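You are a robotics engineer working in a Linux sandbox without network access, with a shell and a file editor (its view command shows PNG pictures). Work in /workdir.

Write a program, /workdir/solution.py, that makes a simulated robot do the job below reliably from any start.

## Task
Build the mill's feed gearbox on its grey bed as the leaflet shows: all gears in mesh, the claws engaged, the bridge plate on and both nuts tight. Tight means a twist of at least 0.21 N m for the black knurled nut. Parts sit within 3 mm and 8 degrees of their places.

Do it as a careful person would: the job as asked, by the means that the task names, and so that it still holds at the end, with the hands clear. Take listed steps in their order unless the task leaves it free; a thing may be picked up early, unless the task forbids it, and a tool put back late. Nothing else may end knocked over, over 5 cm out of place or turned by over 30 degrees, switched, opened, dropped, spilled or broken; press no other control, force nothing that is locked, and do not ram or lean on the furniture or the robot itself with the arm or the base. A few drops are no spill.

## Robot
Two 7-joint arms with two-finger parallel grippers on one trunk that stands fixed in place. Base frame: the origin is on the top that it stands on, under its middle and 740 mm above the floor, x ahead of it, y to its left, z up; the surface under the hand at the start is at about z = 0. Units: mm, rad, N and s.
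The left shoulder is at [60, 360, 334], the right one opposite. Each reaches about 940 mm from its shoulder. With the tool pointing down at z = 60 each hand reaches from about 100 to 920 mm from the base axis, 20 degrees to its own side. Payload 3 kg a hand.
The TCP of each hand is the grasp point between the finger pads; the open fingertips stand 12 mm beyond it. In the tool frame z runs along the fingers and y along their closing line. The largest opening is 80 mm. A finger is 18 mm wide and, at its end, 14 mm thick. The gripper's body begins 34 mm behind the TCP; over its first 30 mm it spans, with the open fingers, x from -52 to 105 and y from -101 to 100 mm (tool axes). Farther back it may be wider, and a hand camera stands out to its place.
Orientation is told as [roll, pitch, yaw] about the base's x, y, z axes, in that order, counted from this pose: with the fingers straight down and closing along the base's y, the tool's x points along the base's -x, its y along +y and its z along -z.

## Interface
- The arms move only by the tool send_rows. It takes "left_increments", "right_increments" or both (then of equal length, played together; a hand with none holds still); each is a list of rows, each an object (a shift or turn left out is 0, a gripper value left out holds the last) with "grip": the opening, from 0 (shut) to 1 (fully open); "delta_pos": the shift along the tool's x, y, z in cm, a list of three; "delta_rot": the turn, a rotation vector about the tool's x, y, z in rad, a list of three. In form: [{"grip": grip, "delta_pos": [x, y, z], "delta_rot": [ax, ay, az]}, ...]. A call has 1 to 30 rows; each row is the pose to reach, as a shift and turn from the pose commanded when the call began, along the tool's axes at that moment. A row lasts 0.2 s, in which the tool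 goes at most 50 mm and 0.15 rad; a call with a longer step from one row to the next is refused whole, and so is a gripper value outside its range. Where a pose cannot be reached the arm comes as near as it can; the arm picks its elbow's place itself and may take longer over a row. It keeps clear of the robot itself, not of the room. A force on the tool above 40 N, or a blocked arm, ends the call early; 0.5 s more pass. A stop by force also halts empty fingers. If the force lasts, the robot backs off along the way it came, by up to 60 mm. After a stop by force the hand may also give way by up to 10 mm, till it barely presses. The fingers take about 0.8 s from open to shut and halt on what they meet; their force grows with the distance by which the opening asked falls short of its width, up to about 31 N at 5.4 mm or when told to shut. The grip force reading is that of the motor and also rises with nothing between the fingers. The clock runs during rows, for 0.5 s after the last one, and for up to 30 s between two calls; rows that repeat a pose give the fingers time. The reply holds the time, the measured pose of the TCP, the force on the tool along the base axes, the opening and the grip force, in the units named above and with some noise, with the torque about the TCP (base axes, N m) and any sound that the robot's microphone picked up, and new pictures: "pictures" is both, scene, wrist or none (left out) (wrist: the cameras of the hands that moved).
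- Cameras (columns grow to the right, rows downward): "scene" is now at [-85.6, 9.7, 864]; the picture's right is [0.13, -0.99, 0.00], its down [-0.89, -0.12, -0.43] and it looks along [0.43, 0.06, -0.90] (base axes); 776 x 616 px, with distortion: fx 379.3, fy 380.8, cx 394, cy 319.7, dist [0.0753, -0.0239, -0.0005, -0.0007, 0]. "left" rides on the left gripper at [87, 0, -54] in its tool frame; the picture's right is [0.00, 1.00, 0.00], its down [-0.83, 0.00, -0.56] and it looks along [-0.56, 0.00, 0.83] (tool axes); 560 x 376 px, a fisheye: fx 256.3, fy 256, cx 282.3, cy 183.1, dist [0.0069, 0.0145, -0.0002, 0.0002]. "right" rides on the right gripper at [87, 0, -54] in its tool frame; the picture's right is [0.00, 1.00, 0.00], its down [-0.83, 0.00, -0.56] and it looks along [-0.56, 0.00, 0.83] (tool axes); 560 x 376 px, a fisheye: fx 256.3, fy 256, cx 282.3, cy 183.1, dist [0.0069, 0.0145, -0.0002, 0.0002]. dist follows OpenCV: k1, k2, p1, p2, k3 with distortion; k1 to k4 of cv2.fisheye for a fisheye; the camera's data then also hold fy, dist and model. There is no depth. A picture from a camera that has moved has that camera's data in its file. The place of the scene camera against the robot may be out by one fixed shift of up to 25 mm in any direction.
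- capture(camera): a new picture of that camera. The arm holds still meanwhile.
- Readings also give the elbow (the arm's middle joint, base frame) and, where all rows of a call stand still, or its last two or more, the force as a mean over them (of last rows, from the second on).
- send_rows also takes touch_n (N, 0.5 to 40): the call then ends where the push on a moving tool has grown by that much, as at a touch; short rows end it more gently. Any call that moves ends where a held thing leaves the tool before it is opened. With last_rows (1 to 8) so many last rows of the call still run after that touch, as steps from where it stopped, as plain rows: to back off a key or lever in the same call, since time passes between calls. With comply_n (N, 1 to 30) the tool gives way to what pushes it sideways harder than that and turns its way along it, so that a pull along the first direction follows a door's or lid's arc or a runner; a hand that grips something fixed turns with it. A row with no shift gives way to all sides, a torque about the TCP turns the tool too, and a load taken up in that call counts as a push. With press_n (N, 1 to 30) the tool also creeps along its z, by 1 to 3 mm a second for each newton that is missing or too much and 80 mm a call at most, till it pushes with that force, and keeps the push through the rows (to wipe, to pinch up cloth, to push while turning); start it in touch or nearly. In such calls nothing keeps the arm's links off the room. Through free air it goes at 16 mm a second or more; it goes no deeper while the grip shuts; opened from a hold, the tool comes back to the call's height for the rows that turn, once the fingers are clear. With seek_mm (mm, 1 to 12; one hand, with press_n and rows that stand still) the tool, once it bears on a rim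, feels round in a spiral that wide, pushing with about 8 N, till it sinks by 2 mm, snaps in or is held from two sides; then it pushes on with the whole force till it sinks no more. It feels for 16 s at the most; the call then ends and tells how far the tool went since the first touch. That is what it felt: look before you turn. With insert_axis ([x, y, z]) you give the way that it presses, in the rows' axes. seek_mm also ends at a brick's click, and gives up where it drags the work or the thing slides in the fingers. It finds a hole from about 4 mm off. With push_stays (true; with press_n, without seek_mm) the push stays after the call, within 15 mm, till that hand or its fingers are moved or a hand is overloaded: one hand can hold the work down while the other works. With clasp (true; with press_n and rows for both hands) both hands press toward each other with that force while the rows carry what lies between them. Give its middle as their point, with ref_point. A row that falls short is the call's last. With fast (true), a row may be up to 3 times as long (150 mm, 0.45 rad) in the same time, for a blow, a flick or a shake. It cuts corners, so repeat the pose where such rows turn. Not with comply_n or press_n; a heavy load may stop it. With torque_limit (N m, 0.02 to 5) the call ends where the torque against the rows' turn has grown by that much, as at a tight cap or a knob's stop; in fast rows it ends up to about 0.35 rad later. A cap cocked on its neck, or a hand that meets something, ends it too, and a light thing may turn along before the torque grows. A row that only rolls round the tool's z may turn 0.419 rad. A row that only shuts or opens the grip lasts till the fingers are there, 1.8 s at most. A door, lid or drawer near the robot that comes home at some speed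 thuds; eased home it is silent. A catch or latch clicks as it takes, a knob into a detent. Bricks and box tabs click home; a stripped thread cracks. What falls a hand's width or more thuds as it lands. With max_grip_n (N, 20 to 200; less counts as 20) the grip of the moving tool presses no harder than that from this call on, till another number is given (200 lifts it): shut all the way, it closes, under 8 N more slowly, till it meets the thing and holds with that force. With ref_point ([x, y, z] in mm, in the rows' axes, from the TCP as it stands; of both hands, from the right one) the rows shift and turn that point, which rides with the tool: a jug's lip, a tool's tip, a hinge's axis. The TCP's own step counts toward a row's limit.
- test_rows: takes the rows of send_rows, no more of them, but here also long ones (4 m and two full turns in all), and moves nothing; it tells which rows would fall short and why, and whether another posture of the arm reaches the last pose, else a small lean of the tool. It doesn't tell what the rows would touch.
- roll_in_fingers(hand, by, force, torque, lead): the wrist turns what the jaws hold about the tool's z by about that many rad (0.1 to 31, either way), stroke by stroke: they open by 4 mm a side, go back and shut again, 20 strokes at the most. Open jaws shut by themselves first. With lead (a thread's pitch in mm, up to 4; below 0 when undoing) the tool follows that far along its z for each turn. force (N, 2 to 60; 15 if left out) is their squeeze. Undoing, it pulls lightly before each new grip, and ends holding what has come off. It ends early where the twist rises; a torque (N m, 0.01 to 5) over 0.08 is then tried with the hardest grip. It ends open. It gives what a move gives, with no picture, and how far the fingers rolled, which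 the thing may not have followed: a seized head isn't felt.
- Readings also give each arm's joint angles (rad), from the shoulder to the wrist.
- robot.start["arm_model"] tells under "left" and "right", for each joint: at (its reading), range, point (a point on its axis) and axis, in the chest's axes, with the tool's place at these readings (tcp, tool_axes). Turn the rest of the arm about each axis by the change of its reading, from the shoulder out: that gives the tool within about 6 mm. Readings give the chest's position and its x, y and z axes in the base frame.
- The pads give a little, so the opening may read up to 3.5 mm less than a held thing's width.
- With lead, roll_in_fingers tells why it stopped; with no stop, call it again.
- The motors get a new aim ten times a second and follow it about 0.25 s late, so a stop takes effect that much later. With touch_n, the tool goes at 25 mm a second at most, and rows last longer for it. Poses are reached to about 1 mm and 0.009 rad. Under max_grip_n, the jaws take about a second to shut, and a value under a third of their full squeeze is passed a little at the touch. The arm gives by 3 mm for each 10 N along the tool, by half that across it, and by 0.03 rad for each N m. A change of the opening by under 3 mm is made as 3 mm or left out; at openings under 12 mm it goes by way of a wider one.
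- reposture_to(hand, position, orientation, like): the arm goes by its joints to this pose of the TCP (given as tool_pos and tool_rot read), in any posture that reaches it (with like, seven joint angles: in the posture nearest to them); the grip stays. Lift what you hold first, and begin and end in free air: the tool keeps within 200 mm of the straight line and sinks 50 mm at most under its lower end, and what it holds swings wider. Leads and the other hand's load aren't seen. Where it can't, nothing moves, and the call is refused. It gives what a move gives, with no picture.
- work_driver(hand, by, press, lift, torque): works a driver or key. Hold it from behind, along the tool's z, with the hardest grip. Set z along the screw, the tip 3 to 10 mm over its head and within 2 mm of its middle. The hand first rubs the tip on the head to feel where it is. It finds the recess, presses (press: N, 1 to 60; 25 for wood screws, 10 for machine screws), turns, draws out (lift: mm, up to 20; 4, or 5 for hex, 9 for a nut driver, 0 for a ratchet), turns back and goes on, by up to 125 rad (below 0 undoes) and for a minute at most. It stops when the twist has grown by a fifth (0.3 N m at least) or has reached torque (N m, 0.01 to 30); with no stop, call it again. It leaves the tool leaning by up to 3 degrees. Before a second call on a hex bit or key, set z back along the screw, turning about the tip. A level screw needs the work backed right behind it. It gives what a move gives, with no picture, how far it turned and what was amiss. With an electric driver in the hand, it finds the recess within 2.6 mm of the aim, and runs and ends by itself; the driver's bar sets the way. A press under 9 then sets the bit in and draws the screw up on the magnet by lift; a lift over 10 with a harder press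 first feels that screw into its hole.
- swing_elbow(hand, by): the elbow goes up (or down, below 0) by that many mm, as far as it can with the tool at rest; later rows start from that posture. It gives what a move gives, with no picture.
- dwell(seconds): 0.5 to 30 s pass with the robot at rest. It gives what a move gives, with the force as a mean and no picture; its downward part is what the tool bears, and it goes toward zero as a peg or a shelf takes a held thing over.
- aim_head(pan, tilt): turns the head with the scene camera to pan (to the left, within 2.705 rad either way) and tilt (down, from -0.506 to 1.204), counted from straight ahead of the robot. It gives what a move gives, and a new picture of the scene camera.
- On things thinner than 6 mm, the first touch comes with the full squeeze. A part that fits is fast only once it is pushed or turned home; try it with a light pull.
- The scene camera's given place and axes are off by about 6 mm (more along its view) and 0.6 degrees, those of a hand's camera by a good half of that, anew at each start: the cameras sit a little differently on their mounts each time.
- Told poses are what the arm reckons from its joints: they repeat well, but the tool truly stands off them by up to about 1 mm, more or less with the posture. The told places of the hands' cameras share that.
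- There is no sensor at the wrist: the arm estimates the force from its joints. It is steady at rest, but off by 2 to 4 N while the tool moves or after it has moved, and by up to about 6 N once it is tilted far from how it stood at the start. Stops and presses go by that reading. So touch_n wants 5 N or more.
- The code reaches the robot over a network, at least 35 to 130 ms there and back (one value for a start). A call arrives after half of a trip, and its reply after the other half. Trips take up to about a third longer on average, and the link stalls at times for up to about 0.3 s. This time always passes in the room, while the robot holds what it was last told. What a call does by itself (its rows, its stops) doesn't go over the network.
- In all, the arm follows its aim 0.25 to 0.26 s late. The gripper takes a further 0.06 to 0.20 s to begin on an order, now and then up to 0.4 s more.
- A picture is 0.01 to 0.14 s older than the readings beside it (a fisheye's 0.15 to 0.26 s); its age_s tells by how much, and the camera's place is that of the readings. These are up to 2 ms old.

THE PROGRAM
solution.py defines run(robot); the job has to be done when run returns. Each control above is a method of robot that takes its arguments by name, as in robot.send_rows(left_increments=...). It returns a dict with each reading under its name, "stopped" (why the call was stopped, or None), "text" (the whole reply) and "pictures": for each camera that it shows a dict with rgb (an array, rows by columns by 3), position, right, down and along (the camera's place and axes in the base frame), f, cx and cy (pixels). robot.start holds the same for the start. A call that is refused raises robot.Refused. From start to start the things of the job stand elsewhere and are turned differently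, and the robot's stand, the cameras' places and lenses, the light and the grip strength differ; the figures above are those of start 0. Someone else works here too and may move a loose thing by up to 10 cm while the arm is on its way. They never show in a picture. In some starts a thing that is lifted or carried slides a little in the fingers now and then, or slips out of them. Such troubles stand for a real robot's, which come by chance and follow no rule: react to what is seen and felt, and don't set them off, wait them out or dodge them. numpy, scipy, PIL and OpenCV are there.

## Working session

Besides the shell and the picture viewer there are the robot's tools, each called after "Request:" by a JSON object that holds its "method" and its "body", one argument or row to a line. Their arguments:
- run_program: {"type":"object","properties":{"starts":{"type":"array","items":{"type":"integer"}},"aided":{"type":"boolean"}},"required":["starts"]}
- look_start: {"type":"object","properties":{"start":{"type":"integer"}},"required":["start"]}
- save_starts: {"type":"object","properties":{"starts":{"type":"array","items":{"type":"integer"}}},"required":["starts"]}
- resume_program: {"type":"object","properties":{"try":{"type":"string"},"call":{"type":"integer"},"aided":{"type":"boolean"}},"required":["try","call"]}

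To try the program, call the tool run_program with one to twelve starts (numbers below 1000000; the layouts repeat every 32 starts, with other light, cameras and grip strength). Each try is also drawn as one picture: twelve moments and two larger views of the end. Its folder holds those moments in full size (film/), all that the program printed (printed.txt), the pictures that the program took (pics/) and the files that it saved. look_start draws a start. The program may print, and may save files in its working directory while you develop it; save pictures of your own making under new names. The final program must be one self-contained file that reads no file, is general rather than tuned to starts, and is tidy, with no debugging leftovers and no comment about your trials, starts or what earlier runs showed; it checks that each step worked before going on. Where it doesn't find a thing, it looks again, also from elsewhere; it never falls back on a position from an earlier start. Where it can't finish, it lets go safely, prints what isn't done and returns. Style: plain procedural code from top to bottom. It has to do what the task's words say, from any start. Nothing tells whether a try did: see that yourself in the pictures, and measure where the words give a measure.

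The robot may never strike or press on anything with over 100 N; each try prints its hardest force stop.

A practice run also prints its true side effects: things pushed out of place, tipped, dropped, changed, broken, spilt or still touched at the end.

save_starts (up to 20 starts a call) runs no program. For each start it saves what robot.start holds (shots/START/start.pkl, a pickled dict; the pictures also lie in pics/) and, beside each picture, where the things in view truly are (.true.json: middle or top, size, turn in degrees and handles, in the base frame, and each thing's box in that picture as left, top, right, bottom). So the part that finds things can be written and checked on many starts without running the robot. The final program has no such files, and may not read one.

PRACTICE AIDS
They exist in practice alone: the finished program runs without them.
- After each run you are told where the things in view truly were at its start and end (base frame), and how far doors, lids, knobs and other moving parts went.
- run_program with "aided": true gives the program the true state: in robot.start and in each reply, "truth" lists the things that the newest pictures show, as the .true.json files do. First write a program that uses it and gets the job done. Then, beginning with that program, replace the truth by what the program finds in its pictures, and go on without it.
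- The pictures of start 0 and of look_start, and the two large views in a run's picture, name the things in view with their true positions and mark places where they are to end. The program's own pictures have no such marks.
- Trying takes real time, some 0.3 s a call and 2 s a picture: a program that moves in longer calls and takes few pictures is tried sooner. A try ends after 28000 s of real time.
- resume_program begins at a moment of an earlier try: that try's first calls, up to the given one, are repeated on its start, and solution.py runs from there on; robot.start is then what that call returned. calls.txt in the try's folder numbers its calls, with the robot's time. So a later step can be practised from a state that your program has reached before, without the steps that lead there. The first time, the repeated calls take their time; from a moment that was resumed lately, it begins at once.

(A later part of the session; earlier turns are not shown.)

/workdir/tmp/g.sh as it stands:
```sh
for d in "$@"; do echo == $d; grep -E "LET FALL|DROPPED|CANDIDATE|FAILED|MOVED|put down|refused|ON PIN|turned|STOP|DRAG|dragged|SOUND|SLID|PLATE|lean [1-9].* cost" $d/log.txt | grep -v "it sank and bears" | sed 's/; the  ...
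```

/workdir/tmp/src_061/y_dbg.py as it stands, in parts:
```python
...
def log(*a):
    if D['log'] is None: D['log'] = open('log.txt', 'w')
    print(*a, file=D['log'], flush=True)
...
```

Request:
{"method": "run_program", "body": {
  "starts": [204,205,206,207,208,209,210,211,212,213,214,215],
  "aided": true
}}

```text
start 204: the program ran to its end; ended at 2611 s after 2042 calls; force stops 0; side effects: none; picture: runs/066_start204/film.png
truly, at the start (base frame, mm): steel axle middle [263.0, 579.0, 44.0], turned -104.0 degrees; flanged bush middle [93.0, 543.0, 24.0], turned -107.0 degrees; steel axle middle [253.0, 540.0, 44.0], turned -104.0 degrees; flanged bush middle [458.0, 340.0, 24.0], turned 85.0 degrees; steel axle middle [243.0, 501.0, 44.0], turned -104.0 degrees; flanged bush middle [348.0, 641.0, 24.0], turned 150.0 degrees; black gear middle [397.0, -75.0, 21.0], turned -34.0 degrees; steel gear middle [276.0, 10.0, 12.0], turned 14.0 degrees; brass gear middle [44.0, 106.0, 12.0], turned 71.0 degrees; short spacer middle [184.0, 290.0, 12.0], turned 140.0 degrees; cream gear middle [388.0, 18.0, 9.0], turned 17.0 degrees; blue pillar middle [214.0, 377.0, 24.0], turned 112.0 degrees; blue pillar middle [341.0, 460.0, 24.0], turned 9.0 degrees; bridge plate middle [392.0, 287.0, 5.0], turned 91.0 degrees; black knurled nut middle [432.0, 485.0, 9.0], turned -70.0 degrees; black knurled nut middle [177.0, 60.0, 9.0], turned 3.0 degrees
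truly, at the end (base frame, mm): steel axle middle [267.0, 310.0, 43.0], turned 167.0 degrees; steel axle middle [267.0, 258.0, 43.0], turned 148.0 degrees; steel axle middle [267.0, 205.0, 43.0], turned 169.0 degrees; steel gear middle [267.0, 257.0, 36.0], turned 14.0 degrees; brass gear middle [267.0, 258.0, 54.0], turned 28.0 degrees; cream gear middle [267.0, 206.0, 56.0], turned 30.0 degrees; bridge plate middle [266.0, 250.0, 72.0], turned -90.0 degrees; black knurled nut middle [267.0, 358.0, 86.0], turned -35.0 degrees; black knurled nut middle [267.0, 143.0, 86.0], turned 174.0 degrees; handwheel leaflet middle [631.0, -430.0, 133.0], turned -90.0 degrees; gearbox leaflet middle [607.0, 188.0, 133.0], turned -91.0 degrees; graduated dial middle [252.0, -200.0, 10.0], turned -90.0 degrees; red handwheel middle [402.0, -240.0, 34.0], turned -90.0 degrees; brass washer middle [402.0, -380.0, 3.0], turned -90.0 degrees
The gearbox is built.

start 205: the program ran to its end; ended at 1568 s after 1027 calls; force stops 1, the hardest at 40 N; side effects: none; picture: runs/066_start205/film.png
truly, at the start (base frame, mm): steel axle middle [127.0, 25.0, 44.0], turned -89.0 degrees; flanged bush middle [124.0, 151.0, 24.0], turned 63.0 degrees; steel axle middle [128.0, -15.0, 44.0], turned -89.0 degrees; flanged bush middle [162.0, 101.0, 24.0], turned 50.0 degrees; steel axle middle [129.0, -55.0, 44.0], turned -89.0 degrees; flanged bush middle [178.0, 178.0, 24.0], turned 109.0 degrees; black gear middle [346.0, -308.0, 21.0], turned 125.0 degrees; steel gear middle [208.0, -398.0, 12.0], turned -99.0 degrees; brass gear middle [473.0, -487.0, 12.0], turned 62.0 degrees; short spacer middle [464.0, -124.0, 12.0], turned 50.0 degrees; cream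 gear middle [457.0, -353.0, 9.0], turned 153.0 degrees; blue pillar middle [238.0, -5.0, 24.0], turned 109.0 degrees; blue pillar middle [335.0, 31.0, 24.0], turned 177.0 degrees; bridge plate middle [398.0, -59.0, 5.0], turned -89.0 degrees; black knurled nut middle [389.0, 192.0, 9.0], turned -47.0 degrees; black knurled nut middle [139.0, -133.0, 9.0], turned -87.0 degrees
truly, at the end (base frame, mm): steel axle middle [267.0, -142.0, 43.0], turned -79.0 degrees; steel axle middle [267.0, -195.0, 43.0], turned -40.0 degrees; steel axle middle [267.0, -90.0, 43.0], turned -122.0 degrees; black gear middle [267.0, -89.0, 45.0], turned 82.0 degrees; steel gear middle [267.0, -142.0, 36.0], turned 54.0 degrees; brass gear middle [267.0, -142.0, 54.0], turned -59.0 degrees; cream gear middle [267.0, -194.0, 56.0], turned -178.0 degrees; blue pillar middle [267.0, -258.0, 44.0], turned 93.0 degrees; blue pillar middle [267.0, -42.0, 44.0], turned -168.0 degrees; bridge plate middle [267.0, -150.0, 72.0], turned -90.0 degrees; black knurled nut middle [267.0, -42.0, 86.0], turned -40.0 degrees; black knurled nut middle [267.0, -257.0, 86.0], turned -104.0 degrees; gearbox leaflet middle [630.0, -165.0, 133.0], turned -90.0 degrees; axle stand middle [128.0, -14.0, 10.0], turned -89.0 degrees; black collar middle [242.0, -690.0, 6.0], turned -90.0 degrees
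The gearbox is built.

start 206: the program ran to its end; ended at 1565 s after 1023 calls; force stops 1, the hardest at 40 N; side effects: none; picture: runs/066_start206/film.png
truly, at the start (base frame, mm): steel axle middle [293.0, 345.0, 44.0], turned -93.0 degrees; flanged bush middle [368.0, 74.0, 24.0], turned -49.0 degrees; steel axle middle [291.0, 305.0, 44.0], turned -93.0 degrees; flanged bush middle [448.0, 356.0, 24.0], turned 70.0 degrees; steel axle middle [289.0, 265.0, 44.0], turned -93.0 degrees; flanged bush middle [220.0, 404.0, 24.0], turned -120.0 degrees; black gear middle [494.0, -154.0, 21.0], turned 98.0 degrees; steel gear middle [391.0, -35.0, 12.0], turned 142.0 degrees; brass gear middle [311.0, -206.0, 12.0], turned 19.0 degrees; short spacer middle [304.0, -323.0, 12.0], turned 20.0 degrees; cream gear middle [224.0, -196.0, 9.0], turned -173.0 degrees; blue pillar middle [132.0, 220.0, 24.0], turned -31.0 degrees; blue pillar middle [494.0, 71.0, 24.0], turned 150.0 degrees; bridge plate middle [88.0, 60.0, 5.0], turned -91.0 degrees; black knurled nut middle [356.0, 193.0, 9.0], turned 27.0 degrees; black knurled nut middle [422.0, -144.0, 9.0], turned -126.0 degrees
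truly, at the end (base frame, mm): steel axle middle [267.0, 5.0, 43.0], turned -142.0 degrees; steel axle middle [267.0, 57.0, 43.0], turned -123.0 degrees; steel axle middle [267.0, 110.0, 43.0], turned -108.0 degrees; black gear middle [267.0, 111.0, 45.0], turned -176.0 degrees; steel gear middle [267.0, 58.0, 36.0], turned -112.0 degrees; brass gear middle [267.0, 58.0, 54.0], turned 10.0 degrees; cream gear middle [267.0, 4.0, 56.0], turned -141.0 degrees; blue pillar middle [267.0, -57.0, 44.0], turned -30.0 degrees; blue pillar middle [267.0, 158.0, 44.0], turned -105.0 degrees; bridge plate middle [266.0, 50.0, 72.0], turned -90.0 degrees; black knurled nut middle [267.0, -57.0, 86.0], turned 131.0 degrees; black knurled nut middle [267.0, 158.0, 86.0], turned -67.0 degrees; axle stand middle [291.0, 304.0, 10.0], turned -93.0 degrees; gearbox leaflet middle [640.0, 25.0, 133.0], turned -88.0 degrees; graduated dial middle [252.0, -400.0, 10.0], turned -90.0 degrees
The gearbox is built.

start 207: the program ran to its end; ended at 1805 s after 1158 calls; force stops 0; side effects: none; picture: runs/066_start207/film.png
truly, at the start (base frame, mm): steel axle middle [239.0, 295.0, 44.0], turned -95.0 degrees; flanged bush middle [302.0, 293.0, 24.0], turned -47.0 degrees; steel axle middle [235.0, 255.0, 44.0], turned -95.0 degrees; flanged bush middle [135.0, 255.0, 24.0], turned 64.0 degrees; steel axle middle [232.0, 215.0, 44.0], turned -95.0 degrees; flanged bush middle [387.0, 371.0, 24.0], turned 110.0 degrees; black gear middle [475.0, 5.0, 21.0], turned -35.0 degrees; steel gear middle [173.0, 91.0, 12.0], turned 105.0 degrees; brass gear middle [267.0, -366.0, 12.0], turned 134.0 degrees; short spacer middle [422.0, -79.0, 12.0], turned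 14.0 degrees; cream gear middle [159.0, -172.0, 9.0], turned -44.0 degrees; blue pillar middle [462.0, 169.0, 24.0], turned 149.0 degrees; blue pillar middle [406.0, 35.0, 24.0], turned 57.0 degrees; bridge plate middle [470.0, 251.0, 5.0], turned 0.0 degrees; black knurled nut middle [402.0, 146.0, 9.0], turned 157.0 degrees; black knurled nut middle [392.0, -173.0, 9.0], turned -139.0 degrees
truly, at the end (base frame, mm): steel axle middle [267.0, -45.0, 43.0], turned -34.0 degrees; steel axle middle [267.0, 8.0, 43.0], turned -110.0 degrees; steel axle middle [267.0, 60.0, 43.0], turned -79.0 degrees; black gear middle [267.0, 61.0, 45.0], turned 55.0 degrees; steel gear middle [267.0, 7.0, 36.0], turned 134.0 degrees; brass gear middle [267.0, 8.0, 54.0], turned 121.0 degrees; cream gear middle [268.0, -45.0, 56.0], turned 30.0 degrees; blue pillar middle [267.0, 107.0, 44.0], turned 119.0 degrees; blue pillar middle [267.0, -107.0, 44.0], turned 58.0 degrees; bridge plate middle [267.0, 0.0, 72.0], turned -90.0 degrees; black knurled nut middle [267.0, -108.0, 86.0], turned 169.0 degrees; black knurled nut middle [267.0, 107.0, 86.0], turned -95.0 degrees; axle stand middle [235.0, 254.0, 10.0], turned -95.0 degrees
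The gearbox is built.

start 208: the program ran to its end; ended at 1665 s after 1129 calls; force stops 1, the hardest at 40 N; side effects: none; picture: runs/066_start208/film.png
truly, at the start (base frame, mm): steel axle middle [245.0, 340.0, 44.0], turned -90.0 degrees; flanged bush middle [176.0, 18.0, 24.0], turned -101.0 degrees; steel axle middle [245.0, 300.0, 44.0], turned -90.0 degrees; flanged bush middle [120.0, 185.0, 24.0], turned 36.0 degrees; steel axle middle [245.0, 260.0, 44.0], turned -90.0 degrees; flanged bush middle [387.0, 385.0, 24.0], turned -11.0 degrees; black gear middle [98.0, -133.0, 21.0], turned 104.0 degrees; steel gear middle [176.0, -230.0, 12.0], turned 22.0 degrees; brass gear middle [375.0, -169.0, 12.0], turned 57.0 degrees; short spacer middle [464.0, -62.0, 12.0], turned -118.0 degrees; cream gear middle [341.0, -279.0, 9.0], turned -25.0 degrees; blue pillar middle [335.0, 383.0, 24.0], turned 178.0 degrees; blue pillar middle [328.0, -22.0, 24.0], turned -124.0 degrees; bridge plate middle [389.0, 11.0, 5.0], turned -82.0 degrees; black knurled nut middle [394.0, 297.0, 9.0], turned 98.0 degrees; black knurled nut middle [455.0, 231.0, 9.0], turned 37.0 degrees
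truly, at the end (base frame, mm): steel axle middle [267.0, 5.0, 43.0], turned -31.0 degrees; steel axle middle [267.0, 58.0, 43.0], turned -136.0 degrees; steel axle middle [267.0, 110.0, 43.0], turned -90.0 degrees; black gear middle [267.0, 110.0, 45.0], turned 148.0 degrees; steel gear middle [267.0, 58.0, 36.0], turned 61.0 degrees; brass gear middle [267.0, 58.0, 54.0], turned 77.0 degrees; cream gear middle [267.0, 5.0, 56.0], turned -41.0 degrees; blue pillar middle [267.0, -58.0, 44.0], turned 118.0 degrees; blue pillar middle [267.0, 158.0, 44.0], turned 147.0 degrees; bridge plate middle [267.0, 50.0, 72.0], turned -90.0 degrees; black knurled nut middle [267.0, 157.0, 86.0], turned 136.0 degrees; black knurled nut middle [267.0, -58.0, 86.0], turned 14.0 degrees; axle stand middle [245.0, 299.0, 10.0], turned -90.0 degrees; gearbox leaflet middle [629.0, 34.0, 133.0], turned -90.0 degrees; graduated dial middle [252.0, -400.0, 10.0], turned -90.0 degrees
The gearbox is built.

start 209: the program ran to its end; ended at 2011 s after 1328 calls; force stops 0; side effects: none; picture: runs/066_start209/film.png
truly, at the start (base frame, mm): steel axle middle [240.0, 113.0, 44.0], turned -84.0 degrees; flanged bush middle [82.0, 132.0, 24.0], turned 71.0 degrees; steel axle middle [244.0, 73.0, 44.0], turned -84.0 degrees; flanged bush middle [196.0, -142.0, 24.0], turned 113.0 degrees; steel axle middle [248.0, 33.0, 44.0], turned -84.0 degrees; flanged bush middle [353.0, -1.0, 24.0], turned -177.0 degrees; black gear middle [470.0, -368.0, 21.0], turned -22.0 degrees; steel gear middle [161.0, -464.0, 12.0], turned 169.0 degrees; brass gear middle [303.0, -514.0, 12.0], turned 49.0 degrees; short spacer middle [367.0, -445.0, 12.0], turned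 64.0 degrees; cream gear middle [250.0, -362.0, 9.0], turned 89.0 degrees; blue pillar middle [129.0, -12.0, 24.0], turned -93.0 degrees; blue pillar middle [180.0, -57.0, 24.0], turned -40.0 degrees; bridge plate middle [354.0, -166.0, 5.0], turned -91.0 degrees; black knurled nut middle [426.0, 73.0, 9.0], turned 89.0 degrees; black knurled nut middle [470.0, -44.0, 9.0], turned 128.0 degrees
truly, at the end (base frame, mm): steel axle middle [267.0, -195.0, 43.0], turned -56.0 degrees; steel axle middle [267.0, -142.0, 43.0], turned -129.0 degrees; steel axle middle [267.0, -90.0, 43.0], turned -101.0 degrees; black gear middle [268.0, -89.0, 45.0], turned 12.0 degrees; steel gear middle [267.0, -142.0, 36.0], turned 140.0 degrees; brass gear middle [267.0, -142.0, 54.0], turned 132.0 degrees; cream gear middle [267.0, -195.0, 56.0], turned 89.0 degrees; blue pillar middle [267.0, -42.0, 44.0], turned -152.0 degrees; blue pillar middle [267.0, -258.0, 44.0], turned -116.0 degrees; bridge plate middle [267.0, -149.0, 72.0], turned -90.0 degrees; black knurled nut middle [267.0, -42.0, 86.0], turned 59.0 degrees; black knurled nut middle [267.0, -257.0, 86.0], turned 66.0 degrees; gearbox leaflet middle [618.0, -99.0, 133.0], turned -89.0 degrees; axle stand middle [244.0, 75.0, 10.0], turned -84.0 degrees; black collar middle [242.0, -690.0, 6.0], turned -90.0 degrees
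The gearbox is built.

start 210: the program ran to its end; ended at 1660 s after 1112 calls; force stops 0; side effects: none; picture: runs/066_start210/film.png
truly, at the start (base frame, mm): steel axle middle [217.0, 289.0, 44.0], turned -87.0 degrees; flanged bush middle [240.0, 360.0, 24.0], turned 153.0 degrees; steel axle middle [219.0, 249.0, 44.0], turned -87.0 degrees; flanged bush middle [405.0, 180.0, 24.0], turned 164.0 degrees; steel axle middle [221.0, 209.0, 44.0], turned -87.0 degrees; flanged bush middle [82.0, 198.0, 24.0], turned 127.0 degrees; black gear middle [157.0, -80.0, 21.0], turned 44.0 degrees; steel gear middle [288.0, -166.0, 12.0], turned 145.0 degrees; brass gear middle [68.0, -150.0, 12.0], turned -81.0 degrees; short spacer middle [460.0, 154.0, 12.0], turned -126.0 degrees; cream gear middle [426.0, -133.0, 9.0], turned -177.0 degrees; blue pillar middle [359.0, 281.0, 24.0], turned 147.0 degrees; blue pillar middle [359.0, 362.0, 24.0], turned 15.0 degrees; bridge plate middle [348.0, 97.0, 5.0], turned 95.0 degrees; black knurled nut middle [280.0, 444.0, 9.0], turned -49.0 degrees; black knurled nut middle [400.0, -281.0, 9.0], turned -149.0 degrees
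truly, at the end (base frame, mm): steel axle middle [267.0, 5.0, 43.0], turned -31.0 degrees; steel axle middle [267.0, 58.0, 43.0], turned -122.0 degrees; steel axle middle [267.0, 110.0, 43.0], turned -117.0 degrees; black gear middle [268.0, 110.0, 45.0], turned 92.0 degrees; steel gear middle [267.0, 58.0, 36.0], turned 101.0 degrees; brass gear middle [267.0, 58.0, 54.0], turned -129.0 degrees; cream gear middle [268.0, 5.0, 56.0], turned -147.0 degrees; blue pillar middle [267.0, 158.0, 44.0], turned 162.0 degrees; blue pillar middle [267.0, -57.0, 44.0], turned 15.0 degrees; bridge plate middle [267.0, 50.0, 72.0], turned -90.0 degrees; black knurled nut middle [267.0, -57.0, 86.0], turned 157.0 degrees; black knurled nut middle [267.0, 157.0, 86.0], turned -34.0 degrees; axle stand middle [219.0, 248.0, 10.0], turned -87.0 degrees; gearbox leaflet middle [633.0, 66.0, 133.0], turned -88.0 degrees; graduated dial middle [252.0, -400.0, 10.0], turned -90.0 degrees
The gearbox is built.

start 211: the program ran to its end; ended at 2065 s after 1332 calls; force stops 0; side effects: none; picture: runs/066_start211/film.png
truly, at the start (base frame, mm): flanged bush middle [501.0, -9.0, 24.0], turned 67.0 degrees; flanged bush middle [117.0, -132.0, 24.0], turned 36.0 degrees; steel axle middle [129.0, -49.0, 44.0], turned -116.0 degrees; flanged bush middle [416.0, 180.0, 24.0], turned 92.0 degrees; black gear middle [207.0, -504.0, 21.0], turned 151.0 degrees; steel gear middle [226.0, -410.0, 12.0], turned -145.0 degrees; brass gear middle [167.0, -205.0, 12.0], turned -161.0 degrees; short spacer middle [236.0, -323.0, 12.0], turned -137.0 degrees; cream gear middle [442.0, -417.0, 9.0], turned -101.0 degrees; blue pillar middle [356.0, 101.0, 24.0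], turned 160.0 degrees; bridge plate middle [365.0, -147.0, 5.0], turned 92.0 degrees; black knurled nut middle [331.0, 159.0, 9.0], turned 167.0 degrees; black knurled nut middle [478.0, -277.0, 9.0], turned -67.0 degrees; gearbox leaflet middle [640.0, -24.0, 133.0], turned -89.0 degrees; red handwheel middle [402.0, -640.0, 34.0], turned -90.0 degrees; graduated dial middle [252.0, -600.0, 10.0], turned -90.0 degrees
truly, at the end (base frame, mm): steel axle middle [267.0, -195.0, 43.0], turned -124.0 degrees; steel axle middle [267.0, -90.0, 43.0], turned -81.0 degrees; steel axle middle [267.0, -142.0, 43.0], turned -56.0 degrees; black gear middle [266.0, -90.0, 45.0], turned -61.0 degrees; steel gear middle [267.0, -143.0, 36.0], turned 167.0 degrees; brass gear middle [267.0, -143.0, 54.0], turned -176.0 degrees; cream gear middle [268.0, -195.0, 56.0], turned -90.0 degrees; blue pillar middle [267.0, -42.0, 44.0], turned 102.0 degrees; blue pillar middle [267.0, -258.0, 44.0], turned -106.0 degrees; bridge plate middle [267.0, -150.0, 72.0], turned -90.0 degrees; black knurled nut middle [267.0, -257.0, 86.0], turned 164.0 degrees; black knurled nut middle [267.0, -42.0, 86.0], turned 53.0 degrees; axle stand middle [147.0, -13.0, 10.0], turned -116.0 degrees; gearbox leaflet middle [640.0, -24.0, 133.0], turned -89.0 degrees; black collar middle [242.0, -690.0, 6.0], turned -90.0 degrees
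The gearbox is built.

start 212: the program ran to its end; ended at 1837 s after 1204 calls; force stops 0; side effects: none; picture: runs/066_start212/film.png
truly, at the start (base frame, mm): steel axle middle [180.0, 139.0, 44.0], turned -113.0 degrees; flanged bush middle [505.0, 47.0, 24.0], turned 134.0 degrees; steel axle middle [165.0, 102.0, 44.0], turned -113.0 degrees; flanged bush middle [149.0, 250.0, 24.0], turned -150.0 degrees; steel axle middle [149.0, 65.0, 44.0], turned -113.0 degrees; flanged bush middle [378.0, 167.0, 24.0], turned 178.0 degrees; black gear middle [313.0, -318.0, 21.0], turned 160.0 degrees; steel gear middle [433.0, -328.0, 12.0], turned 3.0 degrees; brass gear middle [193.0, -336.0, 12.0], turned 136.0 degrees; short spacer middle [466.0, -121.0, 12.0], turned -127.0 degrees; cream gear middle [124.0, -66.0, 9.0], turned 121.0 degrees; blue pillar middle [380.0, 275.0, 24.0], turned -98.0 degrees; blue pillar middle [313.0, 232.0, 24.0], turned -6.0 degrees; bridge plate middle [349.0, -109.0, 5.0], turned -95.0 degrees; black knurled nut middle [411.0, 222.0, 9.0], turned 15.0 degrees; black knurled nut middle [479.0, -31.0, 9.0], turned 0.0 degrees
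truly, at the end (base frame, mm): steel axle middle [267.0, -95.0, 43.0], turned -143.0 degrees; steel axle middle [267.0, -42.0, 43.0], turned -112.0 degrees; steel axle middle [267.0, 10.0, 43.0], turned -82.0 degrees; black gear middle [268.0, 10.0, 45.0], turned 161.0 degrees; steel gear middle [267.0, -42.0, 36.0], turned 2.0 degrees; brass gear middle [266.0, -42.0, 54.0], turned 110.0 degrees; cream gear middle [267.0, -95.0, 56.0], turned -4.0 degrees; blue pillar middle [267.0, 58.0, 44.0], turned -128.0 degrees; blue pillar middle [267.0, -158.0, 44.0], turned -96.0 degrees; bridge plate middle [267.0, -50.0, 72.0], turned -90.0 degrees; black knurled nut middle [267.0, 57.0, 86.0], turned 13.0 degrees; black knurled nut middle [267.0, -158.0, 86.0], turned -62.0 degrees; axle stand middle [164.0, 100.0, 10.0], turned -113.0 degrees; gearbox leaflet middle [638.0, -31.0, 133.0], turned -91.0 degrees
The gearbox is built.

start 213: the program ran to its end; ended at 1738 s after 1107 calls; force stops 0; side effects: none; picture: runs/066_start213/film.png
truly, at the start (base frame, mm): steel axle middle [246.0, 811.0, 44.0], turned -87.0 degrees; flanged bush middle [161.0, 703.0, 24.0], turned 12.0 degrees; steel axle middle [249.0, 771.0, 44.0], turned -87.0 degrees; flanged bush middle [127.0, 630.0, 24.0], turned -63.0 degrees; steel axle middle [251.0, 731.0, 44.0], turned -87.0 degrees; flanged bush middle [330.0, 738.0, 24.0], turned -64.0 degrees; steel gear middle [189.0, 290.0, 12.0], turned 164.0 degrees; brass gear middle [103.0, 468.0, 12.0], turned 163.0 degrees; short spacer middle [355.0, 197.0, 12.0], turned -129.0 degrees; cream gear middle [468.0, 521.0, 9.0], turned -89.0 degrees; blue pillar middle [475.0, 594.0, 24.0], turned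 -55.0 degrees; blue pillar middle [43.0, 745.0, 24.0], turned -152.0 degrees; bridge plate middle [362.0, 540.0, 5.0], turned -103.0 degrees; black knurled nut middle [209.0, 607.0, 9.0], turned 53.0 degrees; black knurled nut middle [403.0, 745.0, 9.0], turned 58.0 degrees; handwheel leaflet middle [631.0, -130.0, 133.0], turned -90.0 degrees
truly, at the end (base frame, mm): steel axle middle [267.0, 505.0, 43.0], turned -82.0 degrees; steel axle middle [267.0, 558.0, 43.0], turned 101.0 degrees; steel axle middle [267.0, 610.0, 43.0], turned -124.0 degrees; black gear middle [267.0, 611.0, 45.0], turned -87.0 degrees; steel gear middle [268.0, 558.0, 36.0], turned -78.0 degrees; brass gear middle [267.0, 558.0, 54.0], turned 171.0 degrees; cream gear middle [267.0, 506.0, 56.0], turned -29.0 degrees; blue pillar middle [267.0, 443.0, 44.0], turned -25.0 degrees; blue pillar middle [267.0, 658.0, 44.0], turned 178.0 degrees; bridge plate middle [267.0, 551.0, 72.0], turned -90.0 degrees; black knurled nut middle [267.0, 658.0, 86.0], turned 59.0 degrees; black knurled nut middle [267.0, 443.0, 86.0], turned 73.0 degrees; gearbox leaflet middle [632.0, 573.0, 133.0], turned -89.0 degrees; axle stand middle [248.0, 771.0, 10.0], turned -87.0 degrees
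The gearbox is built.

start 214: the program ran to its end; ended at 1804 s after 1155 calls; force stops 0; side effects: none; picture: runs/066_start214/film.png
truly, at the start (base frame, mm): steel axle middle [190.0, 272.0, 44.0], turned -53.0 degrees; flanged bush middle [464.0, 117.0, 24.0], turned 111.0 degrees; steel axle middle [214.0, 240.0, 44.0], turned -53.0 degrees; flanged bush middle [354.0, 140.0, 24.0], turned -15.0 degrees; steel axle middle [238.0, 208.0, 44.0], turned -53.0 degrees; flanged bush middle [184.0, 113.0, 24.0], turned 154.0 degrees; black gear middle [383.0, -282.0, 21.0], turned -126.0 degrees; steel gear middle [474.0, -188.0, 12.0], turned 88.0 degrees; brass gear middle [154.0, -62.0, 12.0], turned 62.0 degrees; short spacer middle [209.0, -272.0, 12.0], turned -58.0 degrees; cream gear middle [470.0, -390.0, 9.0], turned 0.0 degrees; blue pillar middle [355.0, 288.0, 24.0], turned 161.0 degrees; blue pillar middle [356.0, 195.0, 24.0], turned 57.0 degrees; bridge plate middle [362.0, -100.0, 5.0], turned -94.0 degrees; black knurled nut middle [304.0, 283.0, 9.0], turned 7.0 degrees; black knurled nut middle [462.0, -82.0, 9.0], turned -104.0 degrees
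truly, at the end (base frame, mm): steel axle middle [267.0, -95.0, 43.0], turned 11.0 degrees; steel axle middle [267.0, -43.0, 43.0], turned -82.0 degrees; flanged bush middle [267.0, 10.0, 44.0], turned -30.0 degrees; steel axle middle [267.0, 10.0, 43.0], turned -56.0 degrees; black gear middle [267.0, 11.0, 45.0], turned -114.0 degrees; steel gear middle [267.0, -43.0, 36.0], turned 130.0 degrees; brass gear middle [267.0, -43.0, 54.0], turned 135.0 degrees; cream gear middle [267.0, -94.0, 56.0], turned -21.0 degrees; blue pillar middle [267.0, -158.0, 44.0], turned -124.0 degrees; blue pillar middle [267.0, 57.0, 44.0], turned 43.0 degrees; bridge plate middle [267.0, -50.0, 72.0], turned -90.0 degrees; black knurled nut middle [267.0, -157.0, 86.0], turned -100.0 degrees; black knurled nut middle [267.0, 58.0, 86.0], turned 14.0 degrees; axle stand middle [214.0, 240.0, 10.0], turned -53.0 degrees; locating pin middle [257.0, 850.0, 26.0], turned -90.0 degrees; locating pin middle [257.0, 890.0, 26.0], turned -90.0 degrees
The gearbox is built.

start 215: the program ran to its end; ended at 1704 s after 1111 calls; force stops 0; side effects: none; picture: runs/066_start215/film.png
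truly, at the start (base frame, mm): steel axle middle [213.0, 269.0, 44.0], turned -57.0 degrees; flanged bush middle [57.0, 84.0, 24.0], turned -108.0 degrees; steel axle middle [235.0, 236.0, 44.0], turned -57.0 degrees; flanged bush middle [322.0, 198.0, 24.0], turned -31.0 degrees; steel axle middle [256.0, 202.0, 44.0], turned -57.0 degrees; flanged bush middle [376.0, 204.0, 24.0], turned 152.0 degrees; black gear middle [441.0, -193.0, 21.0], turned -175.0 degrees; steel gear middle [117.0, -202.0, 12.0], turned -71.0 degrees; brass gear middle [335.0, -183.0, 12.0], turned 53.0 degrees; short spacer middle [317.0, -314.0, 12.0], turned -113.0 degrees; cream gear middle [124.0, -52.0, 9.0], turned 8.0 degrees; blue pillar middle [285.0, -43.0, 24.0], turned 173.0 degrees; blue pillar middle [99.0, 135.0, 24.0], turned 154.0 degrees; bridge plate middle [357.0, 26.0, 5.0], turned -85.0 degrees; black knurled nut middle [206.0, 385.0, 9.0], turned -39.0 degrees; black knurled nut middle [441.0, 25.0, 9.0], turned -159.0 degrees
truly, at the end (base frame, mm): steel axle middle [217.0, -45.0, 43.0], turned 17.0 degrees; flanged bush middle [217.0, -45.0, 44.0], turned -51.0 degrees; steel axle middle [217.0, 8.0, 43.0], turned -85.0 degrees; flanged bush middle [217.0, 8.0, 44.0], turned -43.0 degrees; steel axle middle [217.0, 60.0, 43.0], turned -57.0 degrees; flanged bush middle [217.0, 60.0, 44.0], turned 79.0 degrees; black gear middle [217.0, 60.0, 45.0], turned -126.0 degrees; steel gear middle [216.0, 7.0, 36.0], turned -100.0 degrees; brass gear middle [217.0, 8.0, 54.0], turned 124.0 degrees; short spacer middle [217.0, -46.0, 36.0], turned -82.0 degrees; cream gear middle [217.0, -46.0, 56.0], turned -109.0 degrees; blue pillar middle [217.0, -108.0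, 44.0], turned -113.0 degrees; blue pillar middle [217.0, 107.0, 44.0], turned 139.0 degrees; bridge plate middle [217.0, 0.0, 72.0], turned -90.0 degrees; black knurled nut middle [217.0, -107.0, 86.0], turned 115.0 degrees; black knurled nut middle [217.0, 108.0, 86.0], turned -13.0 degrees
The gearbox is built.
```

```bash
cd /workdir && for d in runs/066_*; do echo $d; grep -E "tighten|turned to" $d/log.txt | cut -c1-68; done | paste -sd' ' | sed 's/runs/\nruns/g; s/  */ /g' | cut -c1-420; grep -h tighten runs/066_start205/log.txt | cut -c1-330
```

```text
runs/066_start204 tighten 0 grip 23.3 torque [-0.03 0.03 0.08] [ 0.07 -0.02 -0.03 tighten 0 grip 23.0 torque [-0.09 0.03 0.1 ] [-0.09 0.06 0.01 tighten 0 grip 23.0 torque [-0.06 -0.02 0.02] [-0.01 -0.03 0.02 tighten 0 grip 23.5 torque [-0.06 0.03 0.15] [-0.19 -0.06 0.04 tighten 0 grip 23.7 torque [-0.05 0.01 0.12] [-0.08 0.01 -0.01 tighten 0 grip 22.8 torque [0. 0.07 0.1 ] [-0.06 0.17 0.06 0 tighten 0 grip 23.2 torqu
runs/066_start205 tighten 0 grip 26.3 torque [-0.13 0.01 0.2 ] [ 0.01 -0.15 0.06 tighten 5 grip 26.6 torque [-0.05 0.12 0.28] [ 0.2 0.15 -0.05 turned to 76.6 5 True tighten 1 grip 29.4 torque [-0.09 -0.02 0.17] [ 0.04 -0.02 -0.07 tighten 6 grip 29.4 torque [-0.07 0.12 0.34] [ 0. 0.5 0.12 turned to 76.8 7 True 
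runs/066_start206 tighten 0 grip 29.3 torque [-0.2 -0.1 -0.01] [-0.17 -0.18 -0.1 tighten 5 grip 28.8 torque [-0.11 0.1 0.27] [ 0.09 0.17 0.25 turned to 76.8 5 True tighten 0 grip 29.4 torque [-0.09 0.03 0.18] [-0.02 -0.1 0. tighten 5 grip 28.9 torque [-0.04 0.2 0.34] [ 0.19 -0.04 0.44 turned to 76.7 5 True 
runs/066_start207 tighten 0 grip 22.2 torque [-0.06 0.02 0.15] [ 0.05 -0.01 -0.05 tighten 5 grip 22.1 torque [-0.11 0.17 0.29] [ 0.28 -0.02 0.01 turned to 76.8 5 True tighten 1 grip 21.3 torque [-0.1 0.02 0.19] [ 0.06 0.02 0.2 tighten 6 grip 22.5 torque [-0.02 0.13 0.27] [ 0.13 0.25 0.09 turned to 76.8 7 True 
runs/066_start208 tighten 1 grip 33.1 torque [-0.12 -0.01 0.24] [-0.08 0.05 -0.05 tighten 5 grip 32.3 torque [-0.03 0.14 0.41] [ 0.14 0.17 0. turned to 76.8 6 True tighten 1 grip 33.1 torque [-0.24 -0.1 0.07] [-0.16 -0.18 -0.3 tighten 6 grip 32.7 torque [-0.09 0.06 0.35] [-0.02 0.31 0.2 turned to 76.8 7 True 
runs/066_start209 tighten 2 grip 27.3 torque [-0.02 0.05 0.22] [-0.02 0. 0.12 tighten 8 grip 27.8 torque [-0.05 0.16 0.38] [-0.01 0.39 0.32 turned to 76.8 10 True tighten 1 grip 27.7 torque [-0.03 0.04 0.21] [ 0.04 -0.02 -0.01 tighten 8 grip 24.9 torque [-0.05 0.15 0.28] [ 0.16 -0.01 -0.05 turned to 76.8 9 True 
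runs/066_start210 tighten 0 grip 28.8 torque [-0.03 0.04 0.35] [ 0.01 0.02 0.11 tighten 5 grip 29.0 torque [0.1 0.27 0.49] [ 0.06 -0.04 0.5 0 turned to 76.8 5 True tighten 0 grip 28.8 torque [-0.25 -0.17 0.09] [-0.12 -0.25 -0.13 tighten 5 grip 29.1 torque [-0.12 0.09 0.26] [ 0.07 -0.13 0.2 turned to 76.8 5 True 
runs/066_start211 tighten 2 grip 26.3 torque [-0.04 0.06 0.18] [-0.07 0.04 0.03 tighten 5 grip 25.1 torque [-0.07 0.12 0.37] [-0.06 0.15 0.21 turned to 76.8 7 True tighten 1 grip 26.6 torque [0.01 0.09 0.21] [-0.13 0.03 0.08 0 tighten 6 grip 27.1 torque [-0.03 0.2 0.34] [-0.03 0.18 0.28 turned to 76.7 7 True 
runs/066_start212 tighten 1 grip 27.3 torque [-0.14 -0.07 0.16] [ 0.01 -0.03 -0.07 tighten 5 grip 28.6 torque [-0.05 0.13 0.32] [ 0.15 0.06 0.12 turned to 76.7 6 True tighten 1 grip 28.4 torque [-0.13 -0.03 0.21] [-0.13 -0.06 0.02 tighten 5 grip 26.6 torque [-0.07 0.1 0.28] [-0.01 -0.09 0.32 turned to 76.8 6 True 
runs/066_start213 tighten 1 grip 27.4 torque [-0.08 0.07 0.38] [ 0.04 0.01 0.12 tighten 5 grip 27.3 torque [-0.03 0.23 0.45] [ 0.17 -0.04 -0.14 turned to 76.8 6 True tighten 0 grip 28.5 torque [-0.05 0.07 0.15] [ 0.15 0.13 0.15 tighten 0 grip 27.6 torque [-0.04 0.11 0.23] [ 0.23 0.11 -0.09 tighten 0 grip 28.2 torque [-0.06 0.09 0.27] [ 0.16 0.07 0.04 tighten 3 grip 27.7 torque [0.08 0.36 0.57] [0.13 0.56 0.61 0.42 ti
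runs/066_start214 tighten 1 grip 22.7 torque [-0.12 -0.07 0.12] [-0.08 -0.1 -0.05 tighten 6 grip 23.1 torque [-0.1 0.08 0.25] [ 0.02 0.19 0.25 turned to 76.8 7 True tighten 2 grip 23.0 torque [-0.16 -0.09 0.07] [-0.09 -0.16 -0.08 tighten 6 grip 23.0 torque [-0.16 0.04 0.18] [ 0.13 0.2 0.07 turned to 76.7 8 True 
runs/066_start215 tighten 0 grip 33.2 torque [-0.14 -0.01 0.04] [-0.09 -0.06 -0.01 tighten 1 grip 33.1 torque [-0.09 0. 0.2 ] [ 0.17 0.09 0.08 tighten 6 grip 33.0 torque [-0.08 0.1 0.34] [-0.06 0.24 0.09 turned to 76.5 7 True tighten 0 grip 33.3 torque [-0.14 -0.03 0.08] [-0.11 -0.2 -0.12 tighten 0 grip 32.9 torque [-0.2 -0.04 0.13] [-0.07 -0.12 -0.24 tighten 5 grip 32.9 torque [-0.06 0.14 0.36] [ 0. 0.14 0.01 turned
   tighten 0 grip 26.3 torque [-0.13  0.01  0.2 ] [ 0.01 -0.15  0.06 -0.04  0.    0.01 -0.01  0.07 -0.06 -0.02 -0.05  0.02 -0.02  0.07  0.09  0.08  0.08 -0.11 -0.06 -0.18 -0.04 -0.2   0.06  0.05  0.1   0.06  0.18  0.21  0.22  0.01 -0.13  0.26  0.37]
   tighten 5 grip 26.6 torque [-0.05  0.12  0.28] [ 0.2   0.15 -0.05  0.14  0.24  0.19  0.07  0.1   0.03  0.36  0.26  0.21  0.05 -0.05 -0.14  0.31  0.14  0.28  0.12  0.2  -0.14  0.23  0.09  0.12  0.05 -0.02 -0.04  0.29  0.23  0.14  0.06  0.11 -0.01]
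   tighten 1 grip 29.4 torque [-0.09 -0.02  0.17] [ 0.04 -0.02 -0.07  0.04 -0.13  0.06 -0.1  -0.03 -0.04 -0.06 -0.09  0.03 -0.2  -0.02 -0.03 -0.09 -0.02  0.01  0.06 -0.04  0.01 -0.03 -0.02  0.05  0.06  0.03 -0.03 -0.05  0.18  0.31  0.41  0.21  0.11]
   tighten 6 grip 29.4 torque [-0.07  0.12  0.34] [ 0.    0.5   0.12  0.34  0.05 -0.08 -0.05  0.35  0.34  0.11  0.07  0.05 -0.13  0.2   0.14  0.21  0.14  0.04 -0.07  0.4   0.24  0.24 -0.04 -0.01 -0.1   0.28  0.26  0.18  0.06  0.04  0.05  0.24  0.26]
```

```bash
cd /workdir && N=300 bash tmp/g.sh runs/066_start204 | grep -v "refused\|turned" | cut -c1-150 | head -70; grep -c refused runs/066_*/log.txt | paste -sd' '; grep SAVE runs/066_start204/log.txt | paste -sd' '
```

```text
== runs/066_start204
 put down spacer [ 500.17 -101.55 0. ] yaw 0.00 lean 0.00 cost 3.2 z 0.0
 PICK FAILED [ 0.12 -0.86 107.39] None 34.3
 put down pillar [ 300.2 -102.54 0. ] yaw 0.00 lean 0.00 cost 6.0 z 0.0
 STOP send_rows the held thing left the tool
DROPPED bush [229.05 541.89 138.91] 610.7 the held thing left the tool
 CANDIDATE bush [229.05 541.89 0. ] 1.54 [177.95 541.69 23.5 ] lean 0.00 yaw 0.00 truly [([178.0, 542.0, 24.0], 0)]
 put down pillar [259.86 -2.26 0. ] yaw 0.00 lean 0.00 cost 0.6 z 0.0
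 put down nut [240.03 -2.14 0. ] yaw 0.00 lean 0.00 cost 0.7 z 0.0
 put down nut [400.39 217.43 0. ] yaw 0.00 lean 0.00 cost 3.1 z 0.0
 put down nut [399.89 218.1 0. ] yaw 0.00 lean 0.00 cost 3.1 z 0.0
 put down nut [400.06 217.6 0. ] yaw 0.00 lean 0.00 cost 3.1 z 0.0
 put down nut [399.69 217.14 0. ] yaw 0.00 lean 0.00 cost 3.1 z 0.0
 put down nut [400.19 217.5 0. ] yaw 0.00 lean 0.00 cost 3.1 z 0.0
 put down nut [400.25 217.96 0. ] yaw 0.00 lean 0.00 cost 3.1 z 0.0
 put down nut [400.15 218.04 0. ] yaw 0.00 lean 0.00 cost 3.1 z 0.0
 put down nut [400.29 217.75 0. ] yaw 0.00 lean 0.00 cost 3.1 z 0.0
 put down nut [399.48 217.94 0. ] yaw 0.00 lean 0.00 cost 3.1 z 0.0
 put down nut [400.22 218.2 0. ] yaw 0.00 lean 0.00 cost 3.1 z 0.0
 put down nut [400.36 217.84 0. ] yaw 0.00 lean 0.00 cost 3.1 z 0.0
 STOP reposture_to stopped (right hand): the held thing left the tool
DROPPED nut [329.46 316.53 130. ] 1763.6 stopped (right hand): the held thing left the tool
 CANDIDATE nut [329.46 316.53 0. ] 1.02 [324.46 316.33 8.5 ] lean 0.00 yaw 0.00 truly [([325.0, 317.0, 9.0], 0)]
runs/066_start204/log.txt:10 runs/066_start205/log.txt:0 runs/066_start206/log.txt:0 runs/066_start207/log.txt:43 runs/066_start208/log.txt:36 runs/066_start209/log.txt:69 runs/066_start210/log.txt:0 runs/066_start211/log.txt:27 runs/066_start212/log.txt:1 runs/066_start213/log.txt:0 runs/066_start214/log.txt:0 runs/066_start215/log.txt:0
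SAVE survey t 152.9 SAVE step1 t 353.2 SAVE step2 t 398.6 SAVE step3 t 446.2 SAVE step4 t 518.1 SAVE step5 t 588.4 SAVE step6 t 688.0 SAVE step7 t 746.9 SAVE step8 t 802.2 SAVE step9 t 857.6 SAVE step10 t 918.7 SAVE step11 t 972.7 SAVE step12 t 1092.7 SAVE step13 t 1159.3 SAVE step14 t 1229.1 SAVE step15 t 2292.4 SAVE step16 t 2597.4
```

```bash
cd /workdir && cat > tmp/tq.py <<'E'
import re,glob,numpy as np
for f in sorted(glob.glob('/workdir/runs/066_*/log.txt')):
    txt=open(f).read()
    out=[]
    for blk in txt.split('run down')[1:]:
        T=[(int(m[1]),float(m[2]),np.array(m[3].split(),float)) for m in re.finditer(r'tighten (\d+) grip ([\d.]+) torque \[[^\]]*\] \[([^\]]*)\]',blk)]
        if len(T)<2: continue
        free=T[0][2][:len(T[0][2])//2].mean()
        y=T[-1][2]; a=np.arange(len(y))*.09
        A=np.c_[np.ones_like(a),np.sin(12*a),np.cos(12*a),np.sin(24*a),np.cos(24*a)]
        c=np.linalg.lstsq(A,y,rcond=None)[0]
        out.append('grip %.0f n %d free %.2f mean %.2f peak %.2f res %.2f'%(T[-1][1],len(y),free,y.mean()-free,(A@c).max()-free,np.std(y-A@c)))
    print(f[14:26],' | '.join(out))
E
python3 tmp/tq.py; awk '/SAVE step14/{f=1} f' runs/066_start204/log.txt | grep -v "try lean\|way not clear" | sed 's/; the commanded pose.*\[array/ [array/; s/(the readings are from after the stop)//' | cut -c1-190 | head -60
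```

```text
066_start204 grip 23 n 11 free 0.02 mean 0.11 peak 0.32 res 0.06 | grip 24 n 33 free 0.07 mean 0.15 peak 0.29 res 0.10
066_start205 grip 27 n 33 free 0.00 mean 0.12 peak 0.26 res 0.09 | grip 29 n 33 free -0.04 mean 0.18 peak 0.33 res 0.11
066_start206 grip 29 n 33 free -0.12 mean 0.22 peak 0.40 res 0.10 | grip 29 n 33 free -0.03 mean 0.21 peak 0.42 res 0.10
066_start207 grip 22 n 33 free -0.01 mean 0.16 peak 0.31 res 0.11 | grip 22 n 33 free -0.02 mean 0.14 peak 0.30 res 0.08
066_start208 grip 32 n 33 free -0.06 mean 0.22 peak 0.45 res 0.08 | grip 33 n 33 free -0.15 mean 0.25 peak 0.49 res 0.08
066_start209 grip 28 n 33 free 0.02 mean 0.15 peak 0.35 res 0.09 | grip 25 n 33 free 0.02 mean 0.11 peak 0.28 res 0.07
066_start210 grip 29 n 33 free 0.04 mean 0.23 peak 0.40 res 0.10 | grip 29 n 33 free -0.19 mean 0.28 peak 0.48 res 0.09
066_start211 grip 25 n 33 free 0.05 mean 0.09 peak 0.25 res 0.11 | grip 27 n 33 free 0.04 mean 0.12 peak 0.27 res 0.10
066_start212 grip 29 n 33 free -0.10 mean 0.24 peak 0.43 res 0.10 | grip 27 n 33 free -0.07 mean 0.17 peak 0.35 res 0.06
066_start213 grip 27 n 33 free 0.03 mean 0.22 peak 0.44 res 0.15 | grip 27 n 19 free 0.06 mean 0.18 peak 0.34 res 0.07
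066_start214 grip 23 n 33 free -0.08 mean 0.17 peak 0.34 res 0.07 | grip 23 n 33 free -0.13 mean 0.16 peak 0.32 res 0.08
066_start215 grip 33 n 33 free -0.05 mean 0.16 peak 0.37 res 0.09 | grip 33 n 33 free -0.09 mean 0.23 peak 0.42 res 0.12
SAVE step14 t 1229.1
('nut', 100.0, 78.0) right (0.0, 0.0, 0.0, 43.0, 0, 0.0, 0.0) [176.   59.8   0. ] lean 0.00 cost 3.6 True t 1229.1
   fit nut [176.   59.2   0. ] moved [ 0.  -0.6  0. ] 0.00 score 0.84 truth 1.3
   grip right width 28.9 [-0.2 -0.6  0.5]
   no posture right [267.04 357.2   95.5 ] -3.93
   no posture right [267.14 357.33  95.5 ] -3.67
   no posture right [267.2  357.49  95.5 ] -3.40
   no posture right [266.14 357.2   95.5 ] 0.79
   no posture right [267.2  357.81  95.5 ] -2.88
   no posture right [267.22 357.65  95.5 ] -3.14
   no posture right [267.14 357.97  95.5 ] -2.62
   no posture right [266.91 357.1   95.5 ] -4.19
   no posture right [267.04 358.1   95.5 ] -2.36
   no posture right [266.91 358.2   95.5 ] -2.09
   no posture right [266.04 357.33  95.5 ] 0.52
   no posture right [266.04 357.97  95.5 ] -0.52
   no posture right [266.75 357.04  95.5 ] -4.45
   no posture right [266.14 358.1   95.5 ] -0.79
   no posture right [266.28 357.1   95.5 ] 1.05
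   no posture right [266.59 357.02  95.5 ] 1.57
   no posture right [266.75 358.26  95.5 ] -1.83
   no posture right [266.59 358.28  95.5 ] -1.57
   no posture right [265.98 357.81  95.5 ] -0.26
   no posture right [266.43 357.04  95.5 ] 1.31
   no posture right [265.98 357.49  95.5 ] 0.26
   no posture right [266.43 358.26  95.5 ] -1.31
   down [0.03 0.21 0.  ] stopped in row 6 ( [2.0, 0.7, 0.1]
   put down nut [240.03  -2.14   0.  ] yaw 0.00 lean 0.00 cost 0.7 z 0.0
('nut', 100.0, 78.0) right (0.2, 0.0, 0.0, 43.0, -4, 0.0, 0.0) [240.03  -2.14   0.  ] lean 0.00 cost 5.2 True t 1264.1
   fit nut [239.93  -2.34   0.  ] moved [-0.1 -0.2  0. ] 0.00 score 0.81 truth 0.3
   grip right width 28.7 [-0.23  0.54  0.05]
   no posture right [266.95 358.01  96.6 ] 0.79
   no posture right [267.03 357.9   96.6 ] 0.52
   no posture right [267.1  357.65  96.6 ] 0.00
   no posture right [267.03 357.4   96.6 ] -0.52
   no posture right [266.23 358.01  96.6 ] -3.93
   no posture right [266.84 358.09  96.6 ] 1.05
   no posture right [267.08 357.78  96.6 ] 0.26
   no posture right [266.95 357.29  96.6 ] -0.79
   no posture right [266.23 357.29  96.6 ] -2.36
   no posture right [267.08 357.52  96.6 ] -0.26
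   no posture right [266.72 358.14  96.6 ] 1.31
   test_rows right [266.17 357.38 114.6 ] row 2, 3, 4 (row 2: the arm would meet the other arm; short by 0.0 mm and 0.105 rad; no clear posture reaches 
   test_rows right [266.25 357.28 114.6 ] row 2, 3 (row 2: the arm would meet the other arm; short by 0.0 mm and 0.105 rad; no clear posture reaches the
   test_rows right [266.35 357.21 114.6 ] row 2 (row 2: the arm would meet the other arm; short by 0.0 mm and 0.105 rad; no clear posture reaches the la
   down [ 0.39 -0.22  2.1 ] stopped in row 7 ( [1.2, 1.8, 0.2]
   put down nut [400.39 217.43   0.  ] yaw 0.00 lean 0.00 cost 3.1 z 0.0
('nut', 100.0, 78.0) right (0.2, 0.0, 0.0, 43.0, -4, 0.0, 0.0) [400.39 217.43   0.  ] lean 0.00 cost 6.8 True t 1309.0
   fit nut [399.79 217.23   0.  ] moved [-0.6 -0.2  0. ] 0.00 score 0.77 truth 0.3
   grip right width 28.7 [-0.29  0.47 -0.55]
   no posture right [266.81 357.86  96.  ] 0.79
   no posture right [266.85 357.8   96.  ] 0.52
   no posture right [266.89 357.65  96.  ] 0.00
   no posture right [266.85 357.5   96.  ] -0.52
   no posture right [266.38 357.86  96.  ] -3.93
   no posture right [266.88 357.73  96.  ] 0.26
   no posture right [266.74 357.91  96.  ] 1.05
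   no posture right [266.38 357.44  96.  ] -2.36
   no posture right [266.81 357.44  96.  ] -0.79
   no posture right [266.88 357.57  96.  ] -0.26
```

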